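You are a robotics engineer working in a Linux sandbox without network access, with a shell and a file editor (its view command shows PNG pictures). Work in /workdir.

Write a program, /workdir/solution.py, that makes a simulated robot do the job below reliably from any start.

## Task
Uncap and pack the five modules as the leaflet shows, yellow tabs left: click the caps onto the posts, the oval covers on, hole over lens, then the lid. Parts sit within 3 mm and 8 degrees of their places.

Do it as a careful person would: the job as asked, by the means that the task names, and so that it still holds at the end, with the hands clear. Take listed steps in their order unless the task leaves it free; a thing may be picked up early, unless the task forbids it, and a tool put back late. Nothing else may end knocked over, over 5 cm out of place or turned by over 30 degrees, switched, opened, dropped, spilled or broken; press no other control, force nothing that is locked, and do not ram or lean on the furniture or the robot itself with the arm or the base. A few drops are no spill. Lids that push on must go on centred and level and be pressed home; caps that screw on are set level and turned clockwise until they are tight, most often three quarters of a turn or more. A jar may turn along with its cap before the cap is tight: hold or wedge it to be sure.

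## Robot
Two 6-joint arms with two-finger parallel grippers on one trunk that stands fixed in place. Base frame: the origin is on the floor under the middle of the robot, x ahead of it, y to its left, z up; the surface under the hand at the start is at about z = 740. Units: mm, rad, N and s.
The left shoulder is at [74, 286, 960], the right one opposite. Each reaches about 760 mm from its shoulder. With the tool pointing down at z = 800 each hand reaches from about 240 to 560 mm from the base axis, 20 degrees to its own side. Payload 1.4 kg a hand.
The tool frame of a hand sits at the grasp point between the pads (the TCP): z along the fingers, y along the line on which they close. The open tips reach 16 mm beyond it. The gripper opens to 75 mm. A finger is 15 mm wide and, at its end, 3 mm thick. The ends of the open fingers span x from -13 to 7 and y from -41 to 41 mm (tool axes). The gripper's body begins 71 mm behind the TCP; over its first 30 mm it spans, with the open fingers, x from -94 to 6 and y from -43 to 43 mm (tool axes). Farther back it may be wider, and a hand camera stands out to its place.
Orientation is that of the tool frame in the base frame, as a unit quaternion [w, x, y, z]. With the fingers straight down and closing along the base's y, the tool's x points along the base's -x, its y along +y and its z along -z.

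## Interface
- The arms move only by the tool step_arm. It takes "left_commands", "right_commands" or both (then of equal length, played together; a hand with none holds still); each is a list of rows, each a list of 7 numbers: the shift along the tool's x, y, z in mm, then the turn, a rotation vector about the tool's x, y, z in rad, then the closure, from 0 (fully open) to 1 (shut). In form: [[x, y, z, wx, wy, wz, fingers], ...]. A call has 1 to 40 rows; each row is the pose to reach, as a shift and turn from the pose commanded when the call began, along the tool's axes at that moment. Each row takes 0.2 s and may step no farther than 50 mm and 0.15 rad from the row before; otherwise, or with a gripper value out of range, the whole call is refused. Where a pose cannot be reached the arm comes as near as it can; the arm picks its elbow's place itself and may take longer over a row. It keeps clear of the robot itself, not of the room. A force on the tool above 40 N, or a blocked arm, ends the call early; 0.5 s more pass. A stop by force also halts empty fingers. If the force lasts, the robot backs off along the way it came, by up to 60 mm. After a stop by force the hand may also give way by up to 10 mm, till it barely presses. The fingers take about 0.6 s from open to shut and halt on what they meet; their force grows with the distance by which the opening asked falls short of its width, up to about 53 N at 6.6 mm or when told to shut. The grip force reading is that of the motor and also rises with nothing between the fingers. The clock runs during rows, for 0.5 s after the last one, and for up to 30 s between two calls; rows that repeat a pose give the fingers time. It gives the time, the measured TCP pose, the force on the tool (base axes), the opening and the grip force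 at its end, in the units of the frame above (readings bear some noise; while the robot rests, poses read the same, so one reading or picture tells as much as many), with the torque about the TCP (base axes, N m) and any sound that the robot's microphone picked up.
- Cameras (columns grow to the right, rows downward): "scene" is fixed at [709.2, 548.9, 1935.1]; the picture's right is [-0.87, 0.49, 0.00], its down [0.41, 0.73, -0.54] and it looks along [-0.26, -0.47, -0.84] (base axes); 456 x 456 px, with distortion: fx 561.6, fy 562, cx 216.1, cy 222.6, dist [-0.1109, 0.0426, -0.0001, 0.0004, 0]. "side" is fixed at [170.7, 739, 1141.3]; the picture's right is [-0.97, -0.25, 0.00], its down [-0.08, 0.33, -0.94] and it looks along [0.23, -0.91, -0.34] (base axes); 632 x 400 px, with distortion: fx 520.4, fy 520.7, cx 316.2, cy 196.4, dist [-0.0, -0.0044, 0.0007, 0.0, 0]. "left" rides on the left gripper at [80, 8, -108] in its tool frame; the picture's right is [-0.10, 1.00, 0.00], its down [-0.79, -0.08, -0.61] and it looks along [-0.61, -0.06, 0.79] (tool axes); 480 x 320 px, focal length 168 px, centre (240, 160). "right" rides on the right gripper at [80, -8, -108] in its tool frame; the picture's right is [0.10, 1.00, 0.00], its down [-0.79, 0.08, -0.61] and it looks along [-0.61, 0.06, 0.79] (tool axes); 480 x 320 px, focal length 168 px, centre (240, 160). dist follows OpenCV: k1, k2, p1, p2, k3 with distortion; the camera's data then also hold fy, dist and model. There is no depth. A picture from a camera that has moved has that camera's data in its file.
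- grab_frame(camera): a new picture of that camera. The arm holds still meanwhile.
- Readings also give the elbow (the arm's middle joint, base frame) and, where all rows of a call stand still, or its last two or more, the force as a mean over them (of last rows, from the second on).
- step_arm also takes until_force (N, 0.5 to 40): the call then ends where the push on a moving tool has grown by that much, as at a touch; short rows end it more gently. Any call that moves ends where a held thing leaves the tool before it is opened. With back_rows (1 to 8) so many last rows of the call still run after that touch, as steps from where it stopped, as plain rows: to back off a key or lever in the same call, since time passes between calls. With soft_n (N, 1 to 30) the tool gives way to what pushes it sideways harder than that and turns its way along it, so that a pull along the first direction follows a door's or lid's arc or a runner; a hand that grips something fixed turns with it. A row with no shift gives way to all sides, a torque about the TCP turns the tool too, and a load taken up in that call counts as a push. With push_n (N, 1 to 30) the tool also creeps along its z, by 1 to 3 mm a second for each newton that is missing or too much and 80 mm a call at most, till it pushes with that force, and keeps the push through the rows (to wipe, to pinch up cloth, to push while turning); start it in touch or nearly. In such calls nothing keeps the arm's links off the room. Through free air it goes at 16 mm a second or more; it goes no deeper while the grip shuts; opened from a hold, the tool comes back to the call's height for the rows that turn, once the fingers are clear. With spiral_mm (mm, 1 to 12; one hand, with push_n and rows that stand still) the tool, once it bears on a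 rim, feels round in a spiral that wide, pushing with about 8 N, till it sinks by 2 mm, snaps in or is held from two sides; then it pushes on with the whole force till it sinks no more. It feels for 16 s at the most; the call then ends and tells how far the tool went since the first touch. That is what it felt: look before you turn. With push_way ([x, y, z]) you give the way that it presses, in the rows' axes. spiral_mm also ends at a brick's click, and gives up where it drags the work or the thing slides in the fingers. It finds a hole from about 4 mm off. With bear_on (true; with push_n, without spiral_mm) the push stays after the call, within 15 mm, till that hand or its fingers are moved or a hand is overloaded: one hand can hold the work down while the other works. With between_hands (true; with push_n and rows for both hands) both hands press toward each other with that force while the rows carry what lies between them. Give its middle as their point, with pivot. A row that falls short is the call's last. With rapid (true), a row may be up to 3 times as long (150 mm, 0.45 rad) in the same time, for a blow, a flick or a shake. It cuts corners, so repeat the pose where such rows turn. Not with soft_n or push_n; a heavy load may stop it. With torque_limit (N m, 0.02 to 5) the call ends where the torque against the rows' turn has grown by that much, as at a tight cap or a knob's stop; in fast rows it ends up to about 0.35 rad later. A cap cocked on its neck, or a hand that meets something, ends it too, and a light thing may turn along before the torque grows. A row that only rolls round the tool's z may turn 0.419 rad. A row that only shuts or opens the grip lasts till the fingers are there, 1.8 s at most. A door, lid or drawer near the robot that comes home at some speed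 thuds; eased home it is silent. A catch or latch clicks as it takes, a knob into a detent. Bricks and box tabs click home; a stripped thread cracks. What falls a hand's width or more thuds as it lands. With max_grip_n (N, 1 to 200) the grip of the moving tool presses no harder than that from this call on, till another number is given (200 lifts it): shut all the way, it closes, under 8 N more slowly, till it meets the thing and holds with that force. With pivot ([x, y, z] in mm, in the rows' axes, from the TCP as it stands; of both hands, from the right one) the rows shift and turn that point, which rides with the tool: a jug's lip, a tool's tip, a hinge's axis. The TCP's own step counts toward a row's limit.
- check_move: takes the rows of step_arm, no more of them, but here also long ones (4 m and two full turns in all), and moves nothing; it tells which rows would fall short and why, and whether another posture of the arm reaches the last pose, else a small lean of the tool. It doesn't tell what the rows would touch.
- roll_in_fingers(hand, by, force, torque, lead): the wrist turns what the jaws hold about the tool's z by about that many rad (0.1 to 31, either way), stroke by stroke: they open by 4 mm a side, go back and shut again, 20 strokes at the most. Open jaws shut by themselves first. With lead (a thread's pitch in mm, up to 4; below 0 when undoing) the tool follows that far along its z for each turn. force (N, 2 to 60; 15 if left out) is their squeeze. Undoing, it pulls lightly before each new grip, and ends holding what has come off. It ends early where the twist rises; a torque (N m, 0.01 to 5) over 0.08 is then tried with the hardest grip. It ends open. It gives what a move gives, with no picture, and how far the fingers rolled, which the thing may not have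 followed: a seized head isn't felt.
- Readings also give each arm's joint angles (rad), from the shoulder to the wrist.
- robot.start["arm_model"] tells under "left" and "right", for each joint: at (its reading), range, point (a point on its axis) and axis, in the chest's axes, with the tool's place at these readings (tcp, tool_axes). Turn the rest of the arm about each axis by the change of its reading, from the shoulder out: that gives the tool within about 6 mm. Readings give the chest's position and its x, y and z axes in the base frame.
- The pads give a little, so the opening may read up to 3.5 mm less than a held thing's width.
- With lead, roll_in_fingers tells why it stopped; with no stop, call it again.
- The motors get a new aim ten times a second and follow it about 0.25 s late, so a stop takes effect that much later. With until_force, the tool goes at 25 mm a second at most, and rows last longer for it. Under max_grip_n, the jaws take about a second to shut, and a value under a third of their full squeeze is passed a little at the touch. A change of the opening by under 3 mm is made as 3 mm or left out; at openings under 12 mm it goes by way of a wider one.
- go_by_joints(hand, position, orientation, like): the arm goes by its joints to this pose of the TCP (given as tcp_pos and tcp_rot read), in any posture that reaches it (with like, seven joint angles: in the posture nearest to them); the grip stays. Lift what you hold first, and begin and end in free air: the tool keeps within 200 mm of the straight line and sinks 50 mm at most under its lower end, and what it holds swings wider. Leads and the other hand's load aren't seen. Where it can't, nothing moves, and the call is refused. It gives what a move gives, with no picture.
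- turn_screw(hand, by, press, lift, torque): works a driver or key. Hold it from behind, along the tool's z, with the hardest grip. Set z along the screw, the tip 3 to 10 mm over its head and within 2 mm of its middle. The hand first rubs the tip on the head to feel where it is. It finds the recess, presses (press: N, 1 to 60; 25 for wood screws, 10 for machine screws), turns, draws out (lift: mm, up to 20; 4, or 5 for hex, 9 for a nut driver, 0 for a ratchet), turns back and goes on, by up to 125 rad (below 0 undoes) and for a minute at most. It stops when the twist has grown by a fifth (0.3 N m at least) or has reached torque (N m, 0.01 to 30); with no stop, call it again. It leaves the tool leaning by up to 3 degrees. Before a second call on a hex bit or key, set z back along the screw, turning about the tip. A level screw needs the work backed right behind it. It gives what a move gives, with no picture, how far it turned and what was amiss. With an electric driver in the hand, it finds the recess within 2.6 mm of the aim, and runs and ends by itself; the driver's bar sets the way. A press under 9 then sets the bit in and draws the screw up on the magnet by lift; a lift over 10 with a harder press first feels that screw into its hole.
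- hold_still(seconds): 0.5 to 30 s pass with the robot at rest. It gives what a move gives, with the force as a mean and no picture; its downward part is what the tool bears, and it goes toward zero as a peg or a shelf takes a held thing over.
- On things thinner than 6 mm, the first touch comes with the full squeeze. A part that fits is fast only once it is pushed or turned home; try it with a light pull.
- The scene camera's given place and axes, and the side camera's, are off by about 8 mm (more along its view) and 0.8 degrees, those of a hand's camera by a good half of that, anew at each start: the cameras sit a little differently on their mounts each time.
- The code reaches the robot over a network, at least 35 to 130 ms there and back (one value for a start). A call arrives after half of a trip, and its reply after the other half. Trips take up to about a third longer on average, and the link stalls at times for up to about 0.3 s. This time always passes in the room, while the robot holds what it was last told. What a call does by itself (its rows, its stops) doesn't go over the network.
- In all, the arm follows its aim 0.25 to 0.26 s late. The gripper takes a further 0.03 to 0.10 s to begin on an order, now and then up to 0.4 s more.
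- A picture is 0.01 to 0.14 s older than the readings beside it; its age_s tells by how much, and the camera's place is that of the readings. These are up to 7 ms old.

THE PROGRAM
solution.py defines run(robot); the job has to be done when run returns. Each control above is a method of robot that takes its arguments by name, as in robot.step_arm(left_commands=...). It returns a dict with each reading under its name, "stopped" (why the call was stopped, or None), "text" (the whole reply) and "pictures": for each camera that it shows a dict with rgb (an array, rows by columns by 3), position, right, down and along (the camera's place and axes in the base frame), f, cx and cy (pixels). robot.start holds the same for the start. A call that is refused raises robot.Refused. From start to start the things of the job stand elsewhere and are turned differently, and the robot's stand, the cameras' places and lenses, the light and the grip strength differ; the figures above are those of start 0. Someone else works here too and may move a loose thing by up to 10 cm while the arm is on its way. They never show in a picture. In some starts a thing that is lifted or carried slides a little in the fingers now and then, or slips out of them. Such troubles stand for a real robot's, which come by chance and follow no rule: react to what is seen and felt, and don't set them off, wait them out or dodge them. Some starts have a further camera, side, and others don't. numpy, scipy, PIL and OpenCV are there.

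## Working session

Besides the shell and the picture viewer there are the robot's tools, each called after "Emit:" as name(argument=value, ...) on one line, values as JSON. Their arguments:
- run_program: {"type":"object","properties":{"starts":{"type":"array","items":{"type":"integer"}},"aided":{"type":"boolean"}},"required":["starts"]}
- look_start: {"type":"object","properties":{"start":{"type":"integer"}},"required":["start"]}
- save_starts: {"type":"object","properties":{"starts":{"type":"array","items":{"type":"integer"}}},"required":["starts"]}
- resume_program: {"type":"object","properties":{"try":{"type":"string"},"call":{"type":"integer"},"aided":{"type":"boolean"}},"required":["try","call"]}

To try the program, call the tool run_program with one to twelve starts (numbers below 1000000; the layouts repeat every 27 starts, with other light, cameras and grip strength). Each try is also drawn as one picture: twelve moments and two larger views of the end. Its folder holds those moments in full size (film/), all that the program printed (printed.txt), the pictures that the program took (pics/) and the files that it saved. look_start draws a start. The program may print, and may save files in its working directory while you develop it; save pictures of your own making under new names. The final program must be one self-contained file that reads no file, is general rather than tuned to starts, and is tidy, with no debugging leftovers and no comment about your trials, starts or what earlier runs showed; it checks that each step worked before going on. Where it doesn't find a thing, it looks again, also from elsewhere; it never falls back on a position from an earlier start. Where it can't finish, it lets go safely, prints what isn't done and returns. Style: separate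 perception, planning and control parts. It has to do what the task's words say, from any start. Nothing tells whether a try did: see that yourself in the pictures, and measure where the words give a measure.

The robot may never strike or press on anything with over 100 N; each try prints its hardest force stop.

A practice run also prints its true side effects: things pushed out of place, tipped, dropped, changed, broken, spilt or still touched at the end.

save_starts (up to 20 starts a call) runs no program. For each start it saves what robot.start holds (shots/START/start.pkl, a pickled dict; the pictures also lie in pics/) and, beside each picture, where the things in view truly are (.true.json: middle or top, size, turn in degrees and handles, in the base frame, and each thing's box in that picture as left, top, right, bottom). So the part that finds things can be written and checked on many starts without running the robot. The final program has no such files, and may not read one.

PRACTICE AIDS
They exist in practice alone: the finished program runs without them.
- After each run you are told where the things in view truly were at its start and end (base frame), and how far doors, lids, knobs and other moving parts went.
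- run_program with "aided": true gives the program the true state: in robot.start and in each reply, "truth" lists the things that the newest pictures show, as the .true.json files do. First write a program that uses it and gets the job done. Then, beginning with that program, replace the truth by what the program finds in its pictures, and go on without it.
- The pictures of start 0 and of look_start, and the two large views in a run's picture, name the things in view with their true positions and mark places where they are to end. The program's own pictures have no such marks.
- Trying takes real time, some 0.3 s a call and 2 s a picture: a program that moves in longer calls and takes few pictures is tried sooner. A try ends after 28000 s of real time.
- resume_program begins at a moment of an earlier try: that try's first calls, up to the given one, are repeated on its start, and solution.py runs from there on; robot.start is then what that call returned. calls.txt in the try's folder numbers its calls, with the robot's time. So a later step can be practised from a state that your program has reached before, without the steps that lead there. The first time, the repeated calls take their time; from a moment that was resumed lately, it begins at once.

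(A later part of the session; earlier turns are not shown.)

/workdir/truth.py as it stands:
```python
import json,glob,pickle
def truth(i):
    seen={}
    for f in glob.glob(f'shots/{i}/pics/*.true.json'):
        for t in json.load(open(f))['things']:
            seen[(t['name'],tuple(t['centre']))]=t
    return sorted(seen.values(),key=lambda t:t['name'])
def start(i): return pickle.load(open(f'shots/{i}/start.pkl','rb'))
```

```bash
cd /workdir && grep -v "plate\|checkpoint\|cal " runs/057_start596/dev.txt | head -90; cat sh.sh; ls runs/057_start596 | head -40
```

```text
  mount 1.00
  mount 0.97
   long blister 0.34 [ 352. -274.] 90
   long lid 0.54 [ 266. -278.] 104
   found [('cover', 0.4), ('capped module', 0.37), ('cover', 0.52), ('cover', 0.52), ('cover', 0.25), ('cover', 0.51), ('capped module', 0.37), ('capped module', 0.36), ('capped module', 0.34), ('capped module', 0.32)] of 38
    60 survey blister [ 352. -274.  740.] yaw 90 err [-1.  0.  0.] yaw 0.0 
    60 survey lid [ 266. -278.  740.] yaw 104  
    60 survey cover [ 546.  -313.   748.7] yaw 65 err [ 0.  -3.   0.9] yaw -5.6 front 0.10
    60 survey cover [ 494.  -333.2  747.9] yaw 13 err [-0.  -4.2  0. ] yaw 9.2 front 0.09
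    60 survey cover [ 452.5 -405.3  747.9] yaw 170 err [-1.5 -1.3  0.1] yaw 0.2 front 0.22
    60 survey cover [ 510.2 -179.9  740.4] yaw -45 err [1.2 2.1 0.5] yaw 1.6 front 0.27
    60 survey capped module [418.2 260.1 747.7] yaw -3 err [ 2.2 -1.9 -0.3] yaw 0.0 
    60 survey capped module [540.2 266.  748.2] yaw 3 err [ 2.2 -3.   0.2] yaw -0.0 
    60 survey capped module [480.1 318.9 747.6] yaw 1 err [ 1.1 -0.1 -0.4] yaw 0.0 
    60 survey capped module [539.9 373.  748.1] yaw -1 err [ 0.9 -1.   0.1] yaw -0.0 
    60 survey capped module [415.9 367.2 747.9] yaw 25 err [-1.1 -1.8 -0.1] yaw 0.0 
    60 survey cover [ 351.9 -340.2  741. ] yaw 52 err [-0.1 -0.2 -0.9] yaw -0.5 front 0.27
  plan cover right cost 3.6 final False lean 8 askew 0 open 20.1 None
    62 recognise cover [ 353.4 -339.9  739.3] yaw 55 err [ 1.4  0.1 -2.5] yaw 2.3 front 0.52
    64 sight cover [ 352.9 -337.8  741.7] yaw 54 err [ 0.9  2.2 -0.2] yaw 0.6 front 0.72
    66 sight cover [ 352.8 -337.8  742.5] yaw 53 err [0.8 2.2 0.6] yaw 0.0 front 0.88
    hovering [-0.64  0.39  8.48]
    arrived [-1.42  0.58  3.02]
    settled [0.6  0.05 2.42]
    closed 0.0 expected 17.2

TROUBLE the fingers did not close on the cover
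  plan cover right cost 4.5 final False lean 38 askew 0 open 20.1 None
    87 recognise cover [ 353.3 -337.   742.8] yaw 53 err [-0.7  3.   0.9] yaw -0.5 front 1.75
  plan cover right cost 4.4 final False lean 8 askew 30 open 33.1 None
    93 recognise cover [ 353.5 -337.5  742.1] yaw 54 err [-0.5  2.5  0.2] yaw 0.9 front 2.13
    95 sight cover [ 353.4 -337.1  743.6] yaw 54 err [-0.6  2.9  1.7] yaw 1.2 front 2.31
    97 sight cover [ 353.3 -337.2  743.8] yaw 54 err [-0.7  2.8  2. ] yaw 0.9 front 2.47
    hovering [-0.5   0.48 12.29]
    arrived [-2.21  0.69  4.64]
    settled [-1.46  0.38  3.58]
    closed 22.2 expected 21.1
    in hand False 0.70 [-1.52 -0.46 -1.45] [-0.57 -1.21 -0.87]
    110 held cover [ 352.8 -337.2  766.9] yaw 53 err [-0.3  3.8  2.1] yaw -30.1 front 2.47
    in hand False 0.75 [-0.01 -0.23 -0.  ] [-0.45 -0.46 -0.21]
    114 held cover [ 312.  -398.1  765. ] yaw -20 err [2.  2.9 2.1] yaw -30.8 front 2.47
    stands [-1.54  1.77 10.01]
    stranger [ 401. -410.  750.] None
    in hand False 0.61 [-0.01 -0.12 -0.02] [-0.2  -0.21 -0.12]
    121 held cover [ 371.6 -399.5  766.2] yaw 20 err [0.7 4.5 1.4] yaw -31.1 front 2.47
    stands [-0.57  0.34 11.18]
    in hand False 0.57 [-0.02 -0.01 -0.14] [-0.49 -0.3  -0.02]
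    129 held cover [ 413.8 -280.4  764.8] yaw 100 err [-2.2  2.6  1.9] yaw -31.2 front 2.47
    stands [-0.69  0.12  6.76]
  plan blister right cost 0.0 final True lean 8 askew -0 open 55.9 [394.54 -19.98 750.  ]

TROUBLE the blister is not where it was
   long blister 0.34 [ 376. -234.] 132
   found [('lying cover', 0.17)] of 17
    152 survey lid [ 268.2 -277.6  739.2] yaw 104  
    152 survey cover [ 549.7 -307.3  749.9] yaw 73 err [-0.4  1.7  2. ] yaw 1.7 front 0.10
    152 survey cover [ 496.3 -325.7  750.3] yaw 4 err [-1.7  2.3  2.4] yaw 0.3 front 0.09
    152 survey cover [ 455.5 -400.8  750.1] yaw 168 err [-2.5  3.2  2.3] yaw -1.6 front 0.22
    152 survey cover [ 510.9 -179.9  741.5] yaw -47 err [1.9 2.1 1.7] yaw 0.5 front 0.27
    152 survey capped module [418.2 260.1 747.7] yaw -3 err [ 2.2 -1.9 -0.3] yaw 0.0 
    152 survey capped module [541.3 271.9 751.9] yaw 3 err [3.3 3.  3.9] yaw 0.0 
    152 survey capped module [480.1 318.9 747.6] yaw 1 err [ 1.1 -0.1 -0.4] yaw 0.0 
    152 survey capped module [542.7 378.1 752.3] yaw -1 err [3.7 4.1 4.3] yaw 0.0 
    152 survey capped module [415.9 367.2 747.9] yaw 25 err [-1.1 -1.8 -0.1] yaw 0.0 
    152 survey blister [ 376. -234.  740.] yaw 132 err [0. 2. 0.] yaw 0.0 
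    152 survey lying cover [ 409.1 -280.7  752.3] yaw -41 err [-7.8  4.3 13.9] yaw -172.8 
  plan lying cover right cost 0.6 final False lean 15 askew -90 open 41.0 None
    154 recognise lying cover [ 416.7 -276.6  740.8] yaw 133 err [-0.5  8.6  2.4] yaw 0.8 
  plan lying cover right cost 7.7 final False lean 38 askew 0 open 18.6 None
    156 recognise lying cover [ 415.5 -280.7  742. ] yaw -27 err [-1.2  4.2  3.6] yaw -159.1 
  plan lying cover right cost 7.5 final False lean 15 askew -90 open 29.0 None
    158 recognise lying cover [ 411.5 -289.7  753.1] yaw 41 err [-4.9 -4.2 14.6] yaw -91.4 
  plan lying cover right cost 0.3 final False lean 15 askew -90 open 41.0 None
    162 recognise lying cover [ 423.5 -292.8  752.4] yaw -50 err [ 6.5 -7.9 14. ] yaw 178.3 

TROUBLE the lying cover does not show clearly
  plan lying cover right cost 0.5 final False lean 15 askew -90 open 41.0 None

TROUBLE the lying cover is not where it was
   found [('lying cover', 0.19)] of 15
    179 survey lid [ 266.4 -275.7  737.3] yaw 104  
    179 survey cover [ 546.5 -308.   749.2] yaw 70 err [-3.5  1.   1.4] yaw -0.7 front 0.10
    179 survey cover [ 495.  -326.1  750.8] yaw 3 err [-3.   1.9  3. ] yaw -1.0 front 0.09
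    179 survey cover [ 455.5 -400.8  749.9] yaw 169 err [-2.5  3.2  2. ] yaw -0.9 front 0.22
    179 survey cover [ 507.5 -180.3  742.7] yaw -47 err [-1.5  1.7  2.9] yaw 0.4 front 0.27
    179 survey capped module [418.2 260.1 747.7] yaw -3 err [ 2.2 -1.9 -0.3] yaw 0.0 
    179 survey capped module [541.3 271.9 751.9] yaw 3 err [3.3 3.  3.9] yaw 0.0 
    179 survey capped module [480.1 318.9 747.6] yaw 1 err [ 1.1 -0.1 -0.4] yaw 0.0 
    179 survey capped module [542.7 378.1 752.3] yaw -1 err [3.7 4.1 4.3] yaw 0.0 
    179 survey capped module [415.9 367.2 747.9] yaw 25 err [-1.1 -1.8 -0.1] yaw 0.0 
#!/bin/bash
# sh.sh RUN pattern before after
grep -v 'plate \|cal \|mount\|hovering\|arrived\|settled\|in hand\|survey\|^$' runs/$1/dev.txt | grep -m1 -B$3 -A$4 "$2" | cut -c1-${5:-140}
calls.txt
ck1009.pkl
ck1092.pkl
ck1122.pkl
ck1132.pkl
ck1217.pkl
ck1249.pkl
ck1255.pkl
ck134.pkl
ck1343.pkl
ck1385.pkl
ck1391.pkl
ck142.pkl
ck1479.pkl
ck1511.pkl
ck152.pkl
ck1521.pkl
ck1607.pkl
ck162.pkl
ck1637.pkl
ck1643.pkl
ck170.pkl
ck1714.pkl
ck1738.pkl
ck1747.pkl
ck1776.pkl
ck179.pkl
ck1796.pkl
ck181.pkl
ck1811.pkl
ck184.pkl
ck186.pkl
ck1873.pkl
ck1939.pkl
ck1948.pkl
ck2020.pkl
ck205.pkl
ck2061.pkl
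ck2069.pkl
ck213.pkl
```

```bash
cd /workdir && ls runs | awk -F'start' '{s=$2+0; if (s%27==2) print $0}'; cat x9.py; cat src/f_arm.py | sed -n 1,351p
```

```text
014_start2
018_start2
034_start2
036_start2
037_start2
043_start2
044_start2
045_start2
055_start569
057_start596
from lib import *
import sys
L=loadlog(sys.argv[1]); a,b=int(sys.argv[2]),int(sys.argv[3]); side=sys.argv[4]
for e in L:
    if a<=e['n']<=b and e['name']!='grab_frame':
        A=e['arms'][side]; r=e['reply']
        rows=e['args'].get(side+'_commands')
        print(e['n'],e['name'][:4],len(rows or []),'last',np.round(rows[-1][:3],1) if rows else '', 'q',np.round(A['q'],3),'aim-q',np.round((A['aim']-A['q'])*1e3).astype(int),'F',np.round(r[side+'_force']).astype(int),A['tool'][:3,3].round(1),(r['stopped'] or '')[:30])
j=ck(sys.argv[1],int(sys.argv[5])); arm=getattr(j,side); print(arm.chain.low,arm.chain.high)


# ======================================================================================
# Control: the arms, their calibration and their friction
# ======================================================================================

class Calibration:
    """A Kalman filter for the plate's pose and for what parts an arm's readings from the truth."""

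    OFFSET, SAG, PLAY, FLANGE, DRIFT, BASE = (slice(6 * k, 6 * k + 6) for k in range(6))
    MEAN = 1e-3 * np.array([[0, 0, 0, 0, 0, 0], [0, 7, 3, 25, 45, 0], [3.2, 1.6, 0.4, 1.4, 1.7, 1.4],
                            [0, 0, 500, 0, -2, -1], [0, 0, 0, 0, 0, 0], [0, 0, 0, 0, -14, 0]]).ravel()
    SPREAD = 1e-3 * np.array([[12, 20, 20, 70, 60, 60], [0.1, 4, 3, 8, 14, 0.1], [0.6, 0.5, 0.3, 0.3, 0.4, 0.3],
                              [500, 400, 600, 3, 3, 3], [0.8, 0.8, 1.0, 1.7, 1.7, 1.2], [4e3, 4e3, 3e3, 2, 3, 0.1]]).ravel()
    OUTLIER = 14.0

    def __init__(self):
        self.start_over(np.eye(4))

    def part(self, side):
        first = 3 + len(self.MEAN) * (side == "right")
        return slice(first, first + len(self.MEAN))

    def plate(self, state=None):
        state = self.state if state is None else state
        zero = np.zeros(state.shape[:-1])
        return pose(np.stack([state[..., 0], state[..., 1], zero + TABLE_Z], -1),
                    rotation(np.stack([zero, zero, state[..., 2]], -1)))

    def start_over(self, plate):
        self.state = np.r_[plate[:2, 3], yaw_of(plate), self.MEAN, self.MEAN]
        self.covariance = np.diag(np.r_[30, 30, 0.03, self.SPREAD, self.SPREAD] ** 2)

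    def fix_plate(self):
        """Take the plate's pose as exact from now on."""
        self.covariance = self.covariance - self.covariance[:, :3] @ np.linalg.solve(self.covariance[:3, :3], self.covariance[:3])
        self.covariance[:3], self.covariance[:, :3] = 0.0, 0.0

    def forget_drift(self, side, keep):
        index = np.arange(len(self.state))[self.part(side)][self.DRIFT]
        self.state[index] *= keep
        self.covariance[index] *= keep
        self.covariance[:, index] *= keep
        self.covariance[index, index] += (1 - keep ** 2) * self.SPREAD[self.DRIFT] ** 2

    def update(self, predict, seen, information):
        """Take in a relative pose that was seen; predict gives that pose for an array of states."""
        noise = np.linalg.inv(information + np.diag([1e-4] * 3 + [1.0] * 3))
        noise += np.diag([0.08, 0.08, 0.08, 4e-4, 4e-4, 4e-4]) ** 2
        steps = np.sqrt(np.abs(np.diag(self.covariance))) * 1e-2 + 1e-7
        state = self.state
        for _ in range(3):
            errors = pose_step(inverse(seen) @ predict(np.vstack([state, state + np.diag(steps)])))
            jacobian = ((errors[1:] - errors[0]) / steps[:, None]).T
            surprise = errors[0] + jacobian @ (self.state - state)
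            doubt = np.linalg.inv(jacobian @ self.covariance @ jacobian.T + noise)
            gain = self.covariance @ jacobian.T @ doubt
            state = self.state - gain @ surprise
        distance = np.sqrt(surprise @ doubt @ surprise)
        if distance < self.OUTLIER:
            self.state = state
            self.covariance = self.covariance - gain @ jacobian @ self.covariance
            self.covariance = (self.covariance + self.covariance.T) / 2
        return distance


class Link:
    """The calls to the robot, with the newest readings."""

    def __init__(self, robot):
        self.robot, self.reading, self.arms = robot, robot.start, []
        self.clicks = 0     # how often something was heard to snap on, less how often to pop off

    def call(self, name, **arguments):
        try:
            reply = getattr(self.robot, name)(**arguments)
        except self.robot.Refused as refusal:
            raise Trouble(f"the robot refused {name}: {refusal}") from None
        heard = str(reply.get("heard"))
        self.clicks += heard.count("snap") + heard.count("click") - heard.count("pop")
        if "left_tcp_pos" in reply:
            self.reading = reply
            for arm in self.arms:
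                arm.read(reply)
        return reply

    def picture(self, camera):
        return self.call("grab_frame", camera=camera)["pictures"][camera]


class Arm:
    """One arm, moved by true poses of its tool: it makes up for friction, play and offsets."""

    OPEN = 75.0
    MIDDLE = np.array([0.0, 0.45, 1.6, 1.09, np.pi / 2, 0.0])
    STIFFNESS = np.array([80e3, 80e3, 80e3, 10e3, 10e3, 10e3])      # N mm per rad
    LAG = {1: np.array([8, 23, 14, 22, 17, 12]) * 1e-3, -1: np.array([7, 30, 18, 22, 17, 15]) * 1e-3}   # by sense of turning
    BLOCKED = 0.135                                                 # the lead at which the robot takes a joint to be blocked
    GIVE = 1.2                                                      # how far the readings run on at a light touch
    SCATTER = np.array([1.5, 2, 2, 5, 4, 4]) * 1e-3                 # by how much a joint misses its mark

    def __init__(self, link, side, calibration):
        self.link, self.side, self.calibration = link, side, calibration
        self.chain = Chain(link.reading, side)
        self.q, self.slack = self.chain.home.copy(), np.zeros(6)
        self.lag = dict(self.LAG)
        self.closure, self.mount = 0.0, None
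        self.load, self.load_pose = None, None
        self.read(link.reading)
        self.aim_q = self.q.copy()
        link.arms.append(self)

    # ---- where the arm is

    def read(self, reply):
        w, x, y, z = reply[self.side + "_tcp_rot"]
        self.read_pose = pose(reply[self.side + "_tcp_pos"], Rotation.from_quat([x, y, z, w]).as_matrix())
        q = np.array(reply[self.side + "_joint angles"])[Chain.JOINTS]
        tool, jacobian = self.chain.jacobian(q)
        shift = jacobian[:3]
        q = q + shift.T @ np.linalg.solve(shift @ shift.T + 4e4 * np.eye(3), self.read_pose[:3, 3] - tool[:3, 3])
        self.take_up_slack(q)
        self.width = reply[self.side + "_gripper_width"]
        self.force = np.array(reply[self.side + "_force"])

    def take_up_slack(self, q):
        play = np.maximum(self.parameters()[Calibration.PLAY], 2e-4)
        self.slack = np.clip(self.slack + (q - self.q) / play, -1, 1)
        self.q = q

    def parameters(self, state=None):
        return (self.calibration.state if state is None else state)[..., self.calibration.part(self.side)]

    def burden(self, q):
        """The lever of the hand's weight about each joint, in units of 300 mm."""
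        tool, points, axes = self.chain.frames(q)
        return -np.cross(axes, apply(tool, np.array([[-44.0, 0.0, -130.0]])) - points)[..., 2] / 300

    def joint_error(self, q, slack, parameters):
        return (parameters[..., Calibration.OFFSET] + parameters[..., Calibration.DRIFT]
                + parameters[..., Calibration.SAG] * self.burden(q) - parameters[..., Calibration.PLAY] * slack)

    def tool_at(self, q, slack, state=None):
        parameters = self.parameters(state)
        tool = self.chain.forward(q + self.joint_error(q, slack, parameters))
        return self.footing(parameters) @ tool @ step_pose(parameters[..., Calibration.FLANGE])

    def footing(self, parameters):
        """How the arm's foot has to stand, given that the TCP reads nearly true in the middle posture."""
        true = self.chain.forward(self.MIDDLE + self.joint_error(self.MIDDLE, 0.0, parameters))
        return pose(self.chain.forward(self.MIDDLE)[:3, 3]) @ step_pose(parameters[..., Calibration.BASE]) @ pose(-true[..., :3, 3])

    @property
    def tool(self):
        return self.tool_at(self.q, self.slack)

    @property
    def from_below(self):
        return self.load is not None and self.load_pose[2, 2] > 0 and self.load.kind is MODULE

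    def joints_for(self, goal):
        """The readings at which the tool truly is at the goal, without play, and the miss."""
        parameters = self.parameters()
        goal = inverse(self.footing(parameters)) @ goal @ inverse(step_pose(parameters[Calibration.FLANGE]))
        q, miss = self.chain.solve(goal)
        return q - self.joint_error(q, 0.0, parameters), miss

    def reaches(self, goal):
        return self.chain.margin(self.joints_for(goal)[0]) > 0

    def nearest_joints(self, goals):
        """Readings for these poses of the tool; where a joint comes to its stop, the tool leans but keeps its place."""
        q, scale = self.joints_for(goals)[0], np.array([1, 1, 1, 30, 30, 30.0])
        free = (q > self.chain.low) & (q < self.chain.high)
        for _ in range(0 if free.all() else 6):
            q = np.clip(q, self.chain.low, self.chain.high)
            columns = scale[:, None] * self.chain.jacobian(q)[1] * free[:, None, :]
            q = q + damped_solution(columns, scale * pose_error(goals, self.tool_at(q, 0.0)))
        return q

    def rough_joints(self, goals):
        parameters = self.parameters()
        q, short = self.chain.posture(inverse(self.footing(parameters)) @ goals)
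        return q - parameters[Calibration.OFFSET], short

    def station(self, first_joint, radius, height):
        """A tool pose with the fingers down, straight ahead of the first joint at this angle."""
        bearing = -self.chain.mirror * first_joint
        return pose([*(self.chain.base[:2] + radius * np.array([np.cos(bearing), np.sin(bearing)])), height], tool_axes(bearing))

    def force_lead(self, force, point):
        """How far the joints' commands have to be ahead to push with this force at this point."""
        tool, points, axes = self.chain.frames(self.q)
        return np.cross(axes, apply(tool @ inverse(self.tool), point) - points) @ force / self.STIFFNESS

    def hulls(self):
        """Convex bodies that hold the whole arm."""
        hand = gripper_hulls(self.width) + [box_corners((-90, -45, -215), (5, 45, -100)), box_corners((0, -22, -134), (104, 22, -102))]
        joints, cube = self.chain.frames(self.q)[1], box_corners((-45,) * 3, (45,) * 3)
        return [apply(self.tool, hull) for hull in hand] + [np.vstack([a + cube, b + cube]) for a, b in zip(joints[:4], joints[1:5])]

    def look(self):
        shot = Shot(self.link.picture(self.side), self.tool @ self.mount)
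        return shot.masked([apply(self.tool, hull) for hull in gripper_hulls(self.width)])

    def learn_from_plate(self, shot, fit):
        def predict(states):
            return inverse(self.tool_at(self.q, self.slack, states) @ self.mount) @ self.calibration.plate(states)

        distance = self.calibration.update(predict, inverse(shot.camera) @ fit.pose, fit.information)
        shot.camera = self.tool @ self.mount
        return distance

    # ---- moving

    def rows(self, aims):
        steps = pose_step(inverse(self.chain.forward(self.aim_q)) @ self.chain.forward(aims))
        return [[*map(float, step), float(self.closure)] for step in steps]

    def send(self, aims, **options):
        """Command these joint angles, a row each."""
        aims = np.clip(np.atleast_2d(aims), self.chain.low + 0.002, self.chain.high - 0.002)
        before = self.tool
        for first in range(0, len(aims), 16):
            part = aims[first:first + 16] if len(aims) - first > 22 else aims[first:]
            reply = self.link.call("step_arm", **{self.side + "_commands": self.rows(part)}, **options)
            self.aim_q = part[-1]
            if "out of reach" in reply["text"]:
                reply = {**reply, "stopped": reply["stopped"] or "out of reach"}
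            for arm in self.link.arms if reply["stopped"] else ():
                arm.regain_command()
            if reply["stopped"] or len(part) != 16:
                break
        if np.abs(self.aim_q - self.q)[:3].max() > 0.11 and np.linalg.norm(self.force) < 9:     # the robot aims elsewhere
            self.regain_command()
        keep = np.exp(-np.linalg.norm((self.tool - before)[:3] @ [100, 0, 0, 1]) / 120)    # what was learnt of one spot fades
        self.calibration.forget_drift(self.side, keep)
        self.lag = {sense: usual + keep * (self.lag[sense] - usual) for sense, usual in self.LAG.items()}
        return reply

    def regain_command(self):
        """After a stop it is unknown what either arm's joints are told: give them a whole pose, here or near by."""
        self.aim_q = self.q.copy()
        for shift in ([0, 0, 0], [10, 0, 10], [25, 0, 25], [50, 0, 50]):
            frame = shifted(self.chain.forward(self.q), shift)
            x, y, z, w = Rotation.from_matrix(frame[:3, :3]).as_quat()
            with contextlib.suppress(Trouble):
                self.link.call("go_by_joints", hand=self.side, position=frame[:3, 3].tolist(), orientation=[w, x, y, z])
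                self.aim_q = self.chain.solve(frame)[0]
                break

    def friction(self, q):
        """Each joint's friction as a share of its usual one: that of the shoulder grows with its burden."""
        return np.where(np.arange(6) == 1, np.clip(0.12 + 0.77 * self.burden(q), 0.5, 1.4), 1.0)

    def lead(self, q, direction, ahead):
        """How far the command has to be ahead of each joint to move it, or may stay ahead without moving it."""
        forth, back = self.friction(q) * [self.lag[1], -self.lag[-1]]
        return np.select([direction > 0, direction < 0], [forth, back], np.clip(ahead, 0.7 * back, 0.7 * forth))

    def follow(self, path, rest=2, **options):
        """Move through postures given without play, leading each joint by its friction."""
        play = self.parameters()[Calibration.PLAY]
        here, ahead, slack, aims = self.q - play * self.slack, self.aim_q - self.q, self.slack, []
        for q in path:
            moving = np.abs(q - here) > 0.0012
            direction = np.sign(q - here) * moving
            here, slack = np.where(moving, q, here), np.where(moving, direction, slack)
            ahead = self.lead(q, direction, ahead)
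            aims.append(here + play * slack + ahead)
        reply = self.send(self.spaced(aims + aims[-1:] * rest), **options)
        self.slack = np.where(np.abs(path - path[-1]).max(0) > 0.02, slack, self.slack)
        return reply

    def spaced(self, aims):
        """The same way with rows added where a step would be too long."""
        result, last = [], self.aim_q
        for aim in np.clip(aims, self.chain.low, self.chain.high):
            step = pose_step(inverse(self.chain.forward(last)) @ self.chain.forward(aim))
            count = int(max(np.linalg.norm(step[:3]) / 44, np.linalg.norm(step[3:]) / 0.135, np.abs(aim - last).max() / 0.135)) + 1
            result += [last + (aim - last) * (k + 1) / count for k in range(count)]
            last = aim
        return np.array(result)

    def move(self, goal, speed=150.0, rest=2, **options):
        """Take the tool along a straight line, easing in at the end."""
        step = pose_step(inverse(self.tool) @ goal)
        seconds = max(np.linalg.norm(step[:3]) / speed, np.linalg.norm(step[3:]) / 0.5)
        count = int(np.ceil(1.3 * seconds / 0.2))
        share = 1 - (1 - np.arange(1, count + 1) / count) ** 1.4
        frames = between(self.tool, goal, share)
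        return self.follow(self.nearest_joints(frames), rest, **options)

    def settle(self, goal, tolerance=0.7, tries=8, weight=(1, 1, 0.7, 20, 20, 15)):
        """Nudge the joints until the tool is at the goal; true if it was there already."""
        subsets, weight = grid(*[[0, 1]] * 6)[1:], np.array(weight)
        for attempt in range(tries):
            error = weight * pose_error(goal, self.tool)
            if np.linalg.norm(error) < tolerance * (1.25 if attempt == 0 else 1):
                return attempt == 0
            columns = (weight[:, None] * self.chain.jacobian(self.q)[1]) * subsets[:, None, :]
            changes = damped_solution(columns, error)
            left = ((columns @ changes[..., None])[..., 0] - error) ** 2
            jitter = (columns * self.SCATTER * 0.6) ** 2
            stopped = self.chain.margin(self.q + changes) < min(self.chain.margin(self.q), 0)
            self.nudge(changes[(left.sum(1) + jitter.sum((1, 2)) + 1e6 * stopped).argmin()])
        return False

    def nudge(self, change, learn=True):
        direction = np.sign(change)
        play = self.parameters()[Calibration.PLAY]
        before, ahead = self.q, self.aim_q - self.q
        travel = change + play * (direction - self.slack) * (direction != 0)
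        lead = self.lead(before, direction, ahead)
        lead = lead * np.where(direction != 0, np.clip(ahead / np.where(lead, lead, 1), 1, 1.4), 1)
        self.send(self.spaced([before + travel + lead] * 2))
        moved = learn & ((self.q - before) * direction > 0.001)
        for sense in (1, -1):
            felt = np.clip(sense * (self.aim_q - self.q) / self.friction(self.q), 0.5 * self.LAG[sense], 1.5 * self.LAG[sense])
            self.lag[sense] = self.lag[sense] + 0.3 * (moved & (direction == sense)) * (felt - self.lag[sense])

    def sweep(self, point):
        """How a point that rides with the tool moves with each of the first three joints."""
        _, points, axes = self.chain.frames(self.q)
        return np.cross(axes, apply(self.chain.forward(self.q), point) - points)[:3].T

    def downward(self, point):
        """The way that this point of the tool goes for each millimetre that the second joint lowers it."""
        way = self.sweep(point)[:, 1]
        return way / -way[2]

    def aim_dip(self, point, mouth, gap, leeway, tries=6):
        """Nudge the arm until a dip takes this point of the tool through the mouth; true if it was so already."""
        for attempt in range(tries):
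            sweep, down = self.sweep(point), self.downward(point)
            away = mouth[:3, 3] - apply(self.tool, point)
            miss = np.linalg.norm((away + away[2] * down) @ mouth[:3, :2] / leeway)
            if miss < (1.4 if attempt == 0 else 1) and abs(away[2] + gap) < 2.2:
                return attempt == 0
            change = np.linalg.solve(sweep, away - gap * down)
            worth = np.abs(change) * np.linalg.norm(sweep, axis=0) > [0.6 * min(leeway), 1.8, 0.6 * min(leeway)]
            self.nudge(np.r_[change * worth, 0, 0, 0])
        return False

    def dip(self, point, height):
        """Lower a point of the tool to this height by the second joint alone: the others' friction cannot lead it astray."""
        self.nudge(np.eye(6)[1] * (height - apply(self.tool, point)[2]) / self.sweep(point)[2, 1], learn=False)

    def set_width(self, width, **options):
        self.closure = float(np.clip(1 - width / self.OPEN, 0, 1))
        return self.send([self.aim_q] * 2, **options)
```

```bash
cd /workdir && python x9.py 057_start596 63 86 right 86 2>&1 | cut -c1-200; cat lib.py | head -80; grep -v "plate\|checkpoint\|cal " runs/055_start569/dev.txt | sed -n 16,36p
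```

```text
63 step 9 last [ 15.2 -35.2  49.9] q [-0.17  0.42  2.15  0.47  1.62  0.42] aim-q [  83  -68 -121  165   30  148] F [1 0 2] [ 351.7 -338.7  784.3] 
65 step 5 last [ 3.   2.1 10.7] q [-0.17  0.44  2.18  0.42  1.62  0.45] aim-q [-14  -2 -12  25 -23 -46] F [ 0 -1  2] [ 350.1 -337.5  773.2] 
67 step 2 last [-12.1   5.3 -15.8] q [-0.17  0.44  2.18  0.42  1.62  0.47] aim-q [  6  27   5 -16  12  -6] F [ 3 -1 -2] [ 350.7 -336.6  773.2] 
68 step 2 last [-1.6 -1.  -2.1] q [-0.17  0.43  2.18  0.42  1.62  0.46] aim-q [  4 -21   4 -15  12  16] F [ 3 -1 -2] [ 353.  -336.8  776.7] 
69 step 2 last [ 9.8 -7.9 14.7] q [-0.17  0.44  2.18  0.42  1.62  0.47] aim-q [ 11 -42   3 -13  11 -31] F [0 0 3] [ 351.4 -336.8  773.7] 
70 step 5 last [-4.5  7.3  7.5] q [-0.17  0.46  2.18  0.41  1.62  0.46] aim-q [-15  -4   7  -3  11  29] F [-4  0  5] [ 350.6 -336.6  768.3] 
71 step 2 last [0.5 0.  1. ] q [-0.17  0.47  2.17  0.41  1.62  0.45] aim-q [  8  24  -4 -43  21  -8] F [-4  1  7] [ 351.5 -337.2  768.1] 
72 step 2 last [-0.2  0.6  0.7] q [-0.17  0.48  2.15  0.43  1.62  0.44] aim-q [  6  29  -6 -39  15 -11] F [-5  1  7] [ 352.  -337.4  767.9] 
73 step 2 last [2.7 0.2 1.4] q [-0.17  0.48  2.14  0.44  1.62  0.45] aim-q [  5  30  -5 -44  12  -9] F [-5  0  8] [ 352.1 -337.4  767.9] 
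74 step 2 last [ 1.  -0.1  0.8] q [-0.17  0.49  2.13  0.45  1.62  0.45] aim-q [  4  35  -3 -38  10  14] F [-6  0  9] [ 352.4 -337.1  767.7] 
75 step 2 last [ -4.3   0.8 -14.2] q [-0.17  0.46  2.17  0.41  1.62  0.45] aim-q [  4  69 -46  12  12  22] F [ 4 -2  1] [ 351.7 -337.   768.4] 
76 step 2 last [ 2.7 -0.5 11.7] q [-0.17  0.47  2.16  0.42  1.62  0.45] aim-q [  3 -27  22 -45  12  11] F [-4  0  6] [ 352.2 -336.7  768. ] 
77 step 2 last [-0.5 -5.1  2.9] q [-0.17  0.47  2.16  0.42  1.62  0.45] aim-q [ 10  35 -14 -27  12   7] F [-5  0 10] [ 352.4 -337.   767.6] 
78 step 2 last [ 0.2 -0.9  0.3] q [-0.17  0.48  2.15  0.43  1.62  0.45] aim-q [-11  43 -11 -30  10  24] F [-5  1  9] [ 352.6 -337.1  767.7] 
79 step 2 last [0. 0. 0.] q [-0.17  0.48  2.14  0.44  1.61  0.45] aim-q [ -7  42  -4 -29  20 -18] F [-4  1  9] [ 356.1 -336.3  768.2] 
80 step 2 last [0. 0. 0.] q [-0.17  0.48  2.14  0.44  1.61  0.45] aim-q [ -9  45  -2 -32  23 -18] F [0 0 1] [ 356.  -335.9  768.5] 
81 step 7 last [ -8.1   4.5 -43.2] q [-0.17  0.43  2.12  0.51  1.61  0.45] aim-q [  -7   99   12 -107   21  -18] F [-1  0 -3] [ 353.7 -335.6  787.3] 
82 step 13 last [  7.1  35.6 -29.8] q [0.12 0.09 2.48 0.08 1.98 0.64] aim-q [-291  305 -378  452 -364 -198] F [4 0 0] [ 369.  -305.7  824.2] 
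84 step 10 last [  0.7 -72.1   0.7] q [-0.11 -0.07  2.67 -0.02  1.88  0.43] aim-q [ 236  143 -173   80  124  223] F [ 4  0 -1] [ 328.2 -361.6  824.1] 
86 step 10 last [-41.5  34.7   2.9] q [-0.06  0.02  2.43  0.14  1.9   0.47] aim-q [ -65 -115  248 -172  -39  -59] F [-4 -2 -2] [ 375.9 -353.   852.1] 
Traceback (most recent call last):
  File "/workdir/x9.py", line 9, in <module>
    j=ck(sys.argv[1],int(sys.argv[5])); arm=getattr(j,side); print(arm.chain.low,arm.chain.high)
  File "/workdir/lib.py", line 90, in ck
    return pickle.load(open(glob.glob(f'/workdir/runs/{run}*/ck{n}.pkl')[0],'rb'))[0]
                            ~~~~~~~~~~~~~~~~~~~~~~~~~~~~~~~~~~~~~~~~~~~~^^^
IndexError: list index out of range
import glob,pickle
for _f in sorted(glob.glob('/workdir/src/[a-y]_*.py')): exec(compile(open(_f).read(),_f,'exec'))
np.set_printoptions(precision=2,suppress=True,linewidth=170)
from truth import *; from mont import mont
class _Pic(dict):
    def __getitem__(s,k):
        v=dict.__getitem__(s,k)
        return cv2.imdecode(np.frombuffer(v,np.uint8),1) if isinstance(v,bytes) else v
def _load(run,name):
    p=sorted(glob.glob(f'/workdir/runs/{run}/{name}.pk?')+glob.glob(f'/workdir/runs/{run}*/{name}.pk?'),key=len)[0]; f=open(p,'rb')
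    if p.endswith('l'): return pickle.load(f)
    out=[]
    try:
        while 1: out.append(pickle.load(f))
    except (EOFError,pickle.UnpicklingError): return out
def loadlog(run):
    L=_load(run,'log')
    for e in L:
        if e['reply'].get('pictures'): e['reply']['pictures']={k:_Pic(p) for k,p in e['reply']['pictures'].items()}
    return L
def logshot(e):
    (side,pic),=e['reply']['pictures'].items()
    if side not in e['arms']: return Shot(pic)
    a=e['arms'][side]; return Shot(pic,a['tool']@a['mount']).masked([apply(a['tool'],h) for h in gripper_hulls(a['width'])])
def crop(shot,centre,half=40,s=5,shapes=(),gamma=1.0):
    c=np.round(centre).astype(int); hx,hy=(half,half) if np.isscalar(half) else half
    im=cv2.getRectSubPix(shot.rgb,(2*hx+1,2*hy+1),(float(c[0]),float(c[1])))
    im=cv2.resize(255*(im/255)**gamma,None,fx=s,fy=s,interpolation=cv2.INTER_CUBIC).clip(0,255).astype(np.uint8)[...,::-1].copy()
    for k,(shape,T) in enumerate(shapes):
        P,t,_,_=shape.edges(apply(inverse(T),shot.eye)); uv=shot.edge_pixels(T,P,t)[0]
        for u in uv[shot.sees(uv)]: cv2.circle(im,tuple((((u-c+[hx,hy]+.5)*s-.5)*16).clip(-1e5,1e5).astype(int)),16,[(0,255,0),(255,0,255),(255,255,0)][k%3],-1,cv2.LINE_AA,4)
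    return im
def shape_ba(make,p,ps,views,iters=4,reach=(3,2,1.5,1.5),faint=5,verbose=True):
    """views: list of [shot,pose,spread,expected]"""
    p=np.array(p,float); p0=p.copy(); ps=np.array(ps,float)
    for it in range(iters):
        sh0=make(p); shs=[make(p+1e-3*np.eye(len(p))[k]) for k in range(len(p))]
        H=np.diag(1/ps**2); g=(p-p0)/ps**2; allr=[]; shares=[]
        for v in views:
            shot,T,sp,ex=v[:4]; f=fit_shape(shot,sh0,T,sp,ex,reaches=(reach[min(it,len(reach)-1)],1.5),faintest=faint); v[1]=T=f.pose; shares.append(f.share)
            eye=apply(inverse(T),shot.eye); P,t,ch,po=sh0.edges(eye); uv,n,_=shot.edge_pixels(T,P,t); seen=shot.sees(uv)
            off=np.zeros(len(uv)); h=np.zeros(len(uv))
            for k in np.unique(ch[seen]):
                m=seen&(ch==k); off[m],h[m]=find_edges(shot.channels[k],uv[m],n[m],reach[min(it,len(reach)-1)],po[m])
            w=(h>faint)*np.minimum(1,h/(3*faint))/(1+(off/.8)**2)**2/.4**2
            Js=[]
            for s in shs:
                Q=s.edges(eye)[0]; d=((shot.project(apply(T,Q))-uv)*n).sum(1)/1e-3 if len(Q)==len(P) else np.zeros(len(P)); Js.append(np.where(abs(d)<20,d,0))
            Js=np.array(Js).T
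            Jp=np.array([((shot.project(apply(T@step_pose(1e-4*e),P))-uv)*n).sum(1)/1e-4 for e in np.eye(6)]).T
            A=Jp.T@(Jp*w[:,None])+np.diag(1/np.square(sp)); B=Js.T@(Jp*w[:,None]); gp=Jp.T@(w*-off)+pose_step(inverse(ex)@T)/np.square(sp)
            H=H+Js.T@(Js*w[:,None])-B@np.linalg.solve(A,B.T); g=g+Js.T@(w*-off)-B@np.linalg.solve(A,gp); allr.append(off[h>faint])
        p=p-np.linalg.solve(H,g)
        if verbose and it in(0,iters-1): print(it,p,'mad %.2f share %.2f'%(1.48*np.median(abs(np.concatenate(allr))),np.mean(shares)))
    if verbose: print('  sd',np.sqrt(np.diag(np.linalg.inv(H))))
    return p
def show_views(views,shape,n=24,half=30,s=4,cols=6,gamma=.6,out='v/a.png',step=1):
    mont([crop(v[0],v[0].project(apply(v[1],shape.corners.mean(0))),half,s,[(shape,v[1])],gamma) for v in views[::step][:n]],cols,out)
def last_pics(run,n=6,cols=2,s=1.5,skip=0,box=None,gamma=1.,out='v/a.png'):
    P=[e for e in loadlog(run) if e['name']=='grab_frame']; P=P[len(P)-n-skip:len(P)-skip]; ims=[]
    for e in P:
        (k,p),=e['reply']['pictures'].items(); im=p['rgb'][...,::-1]
        if box and k in('left','right'): im=im[box[1]:box[3],box[0]:box[2]]; f=s
        else: f=s*((box[2]-box[0]) if box else 480)/im.shape[1]
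        ims.append(cv2.resize((255*(im/255.)**gamma).astype(np.uint8),None,fx=f,fy=f,interpolation=cv2.INTER_CUBIC))
    mont(ims,cols,out,['%d %s'%(e['n'],e['args']['camera']) for e in P])
def hand_shots(run,skip=16):
    return [(e,logshot(e)) for e in [e for e in loadlog(run) if e['name']=='grab_frame' and e['args']['camera'] in('left','right')][skip:]]
def tpose(t): return flat_pose(*t['centre'][:2],t['foot_top_z'][0],t['yaw']*DEG)
def vis(sh,shape,T):
    P=shape.edges(apply(inverse(T),sh.eye))[0]; W=apply(T,P); return (sh.sees(sh.project(W))&(apply(inverse(sh.camera),W)[:,2]>30)).mean()
import sys as _s, types as _t
_m=_t.ModuleType('sol'); _s.modules['sol']=_m
def _kind(name, k=0): return [p for v in (CAP, CAPPED, MODULE, COVER, BLISTER, LID) for p in v.postures if p.name == name][k]
for _k,_v in list(globals().items()):
    if isinstance(_v,type) or _k=='_kind': setattr(_m,_k,_v)
def loadfits(run):
    Lg={e['n']:e for e in loadlog(run)}; F=_load(run,'fits')
    class D(dict):
        def shot(s):
    60 survey capped module [541.1 373.8 748. ] yaw 0 err [ 2.1 -0.2  0. ] yaw -0.0 
    60 survey capped module [540.4 267.  747.7] yaw 0 err [ 2.4 -2.  -0.3] yaw 0.0 
  plan cover right cost 4.1 final False lean 15 askew 0 open 20.1 None
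    62 recognise cover [ 352.2 -338.   741. ] yaw 55 err [ 0.2  2.  -0.8] yaw 1.8 front 1.32
    64 sight cover [ 352.1 -336.9  741.8] yaw 54 err [ 0.1  3.1 -0. ] yaw 0.9 front 1.69
    66 sight cover [ 352.2 -336.9  742.3] yaw 54 err [0.2 3.1 0.4] yaw 0.5 front 2.00
    hovering [-0.75  0.3   9.18]
    arrived [1.76 0.21 1.4 ]
    settled [ 0.02 -0.   -0.61]
    closed 16.7 expected 17.1
    in hand 1 [0.42 0.03 0.23] [-0.54  0.25  0.57] askew -0.1
    74 held cover [ 351.7 -336.6  764.4] yaw 54 err [ 0.7  2.5 -0.4] yaw 1.2 front 2.00
    stands [-1.59 -0.29  0.51]
    83 recognise cover [ 411.9 -280.2  741.3] yaw 98 err [-1.1  2.8  1.5] yaw -0.5 front 3.29
  plan blister right cost 0.0 final True lean 8 askew -0 open 55.9 [395.11 -19.85 750.  ]
    85 recognise blister [ 351.  -270.   739.7] yaw 90 err [-1.   4.  -0.3] yaw -0.5 
    87 sight blister [ 351.3 -270.7  740.2] yaw 89 err [-0.7  3.2  0.2] yaw -0.6 
    89 sight blister [ 351.6 -270.6  740.5] yaw 89 err [-0.4  3.3  0.5] yaw -0.5 
    hovering [-0.76 -0.13 10.94]
    arrived [-1.35 -0.63 -0.57]
    settled [0.05 0.44 0.43]
```

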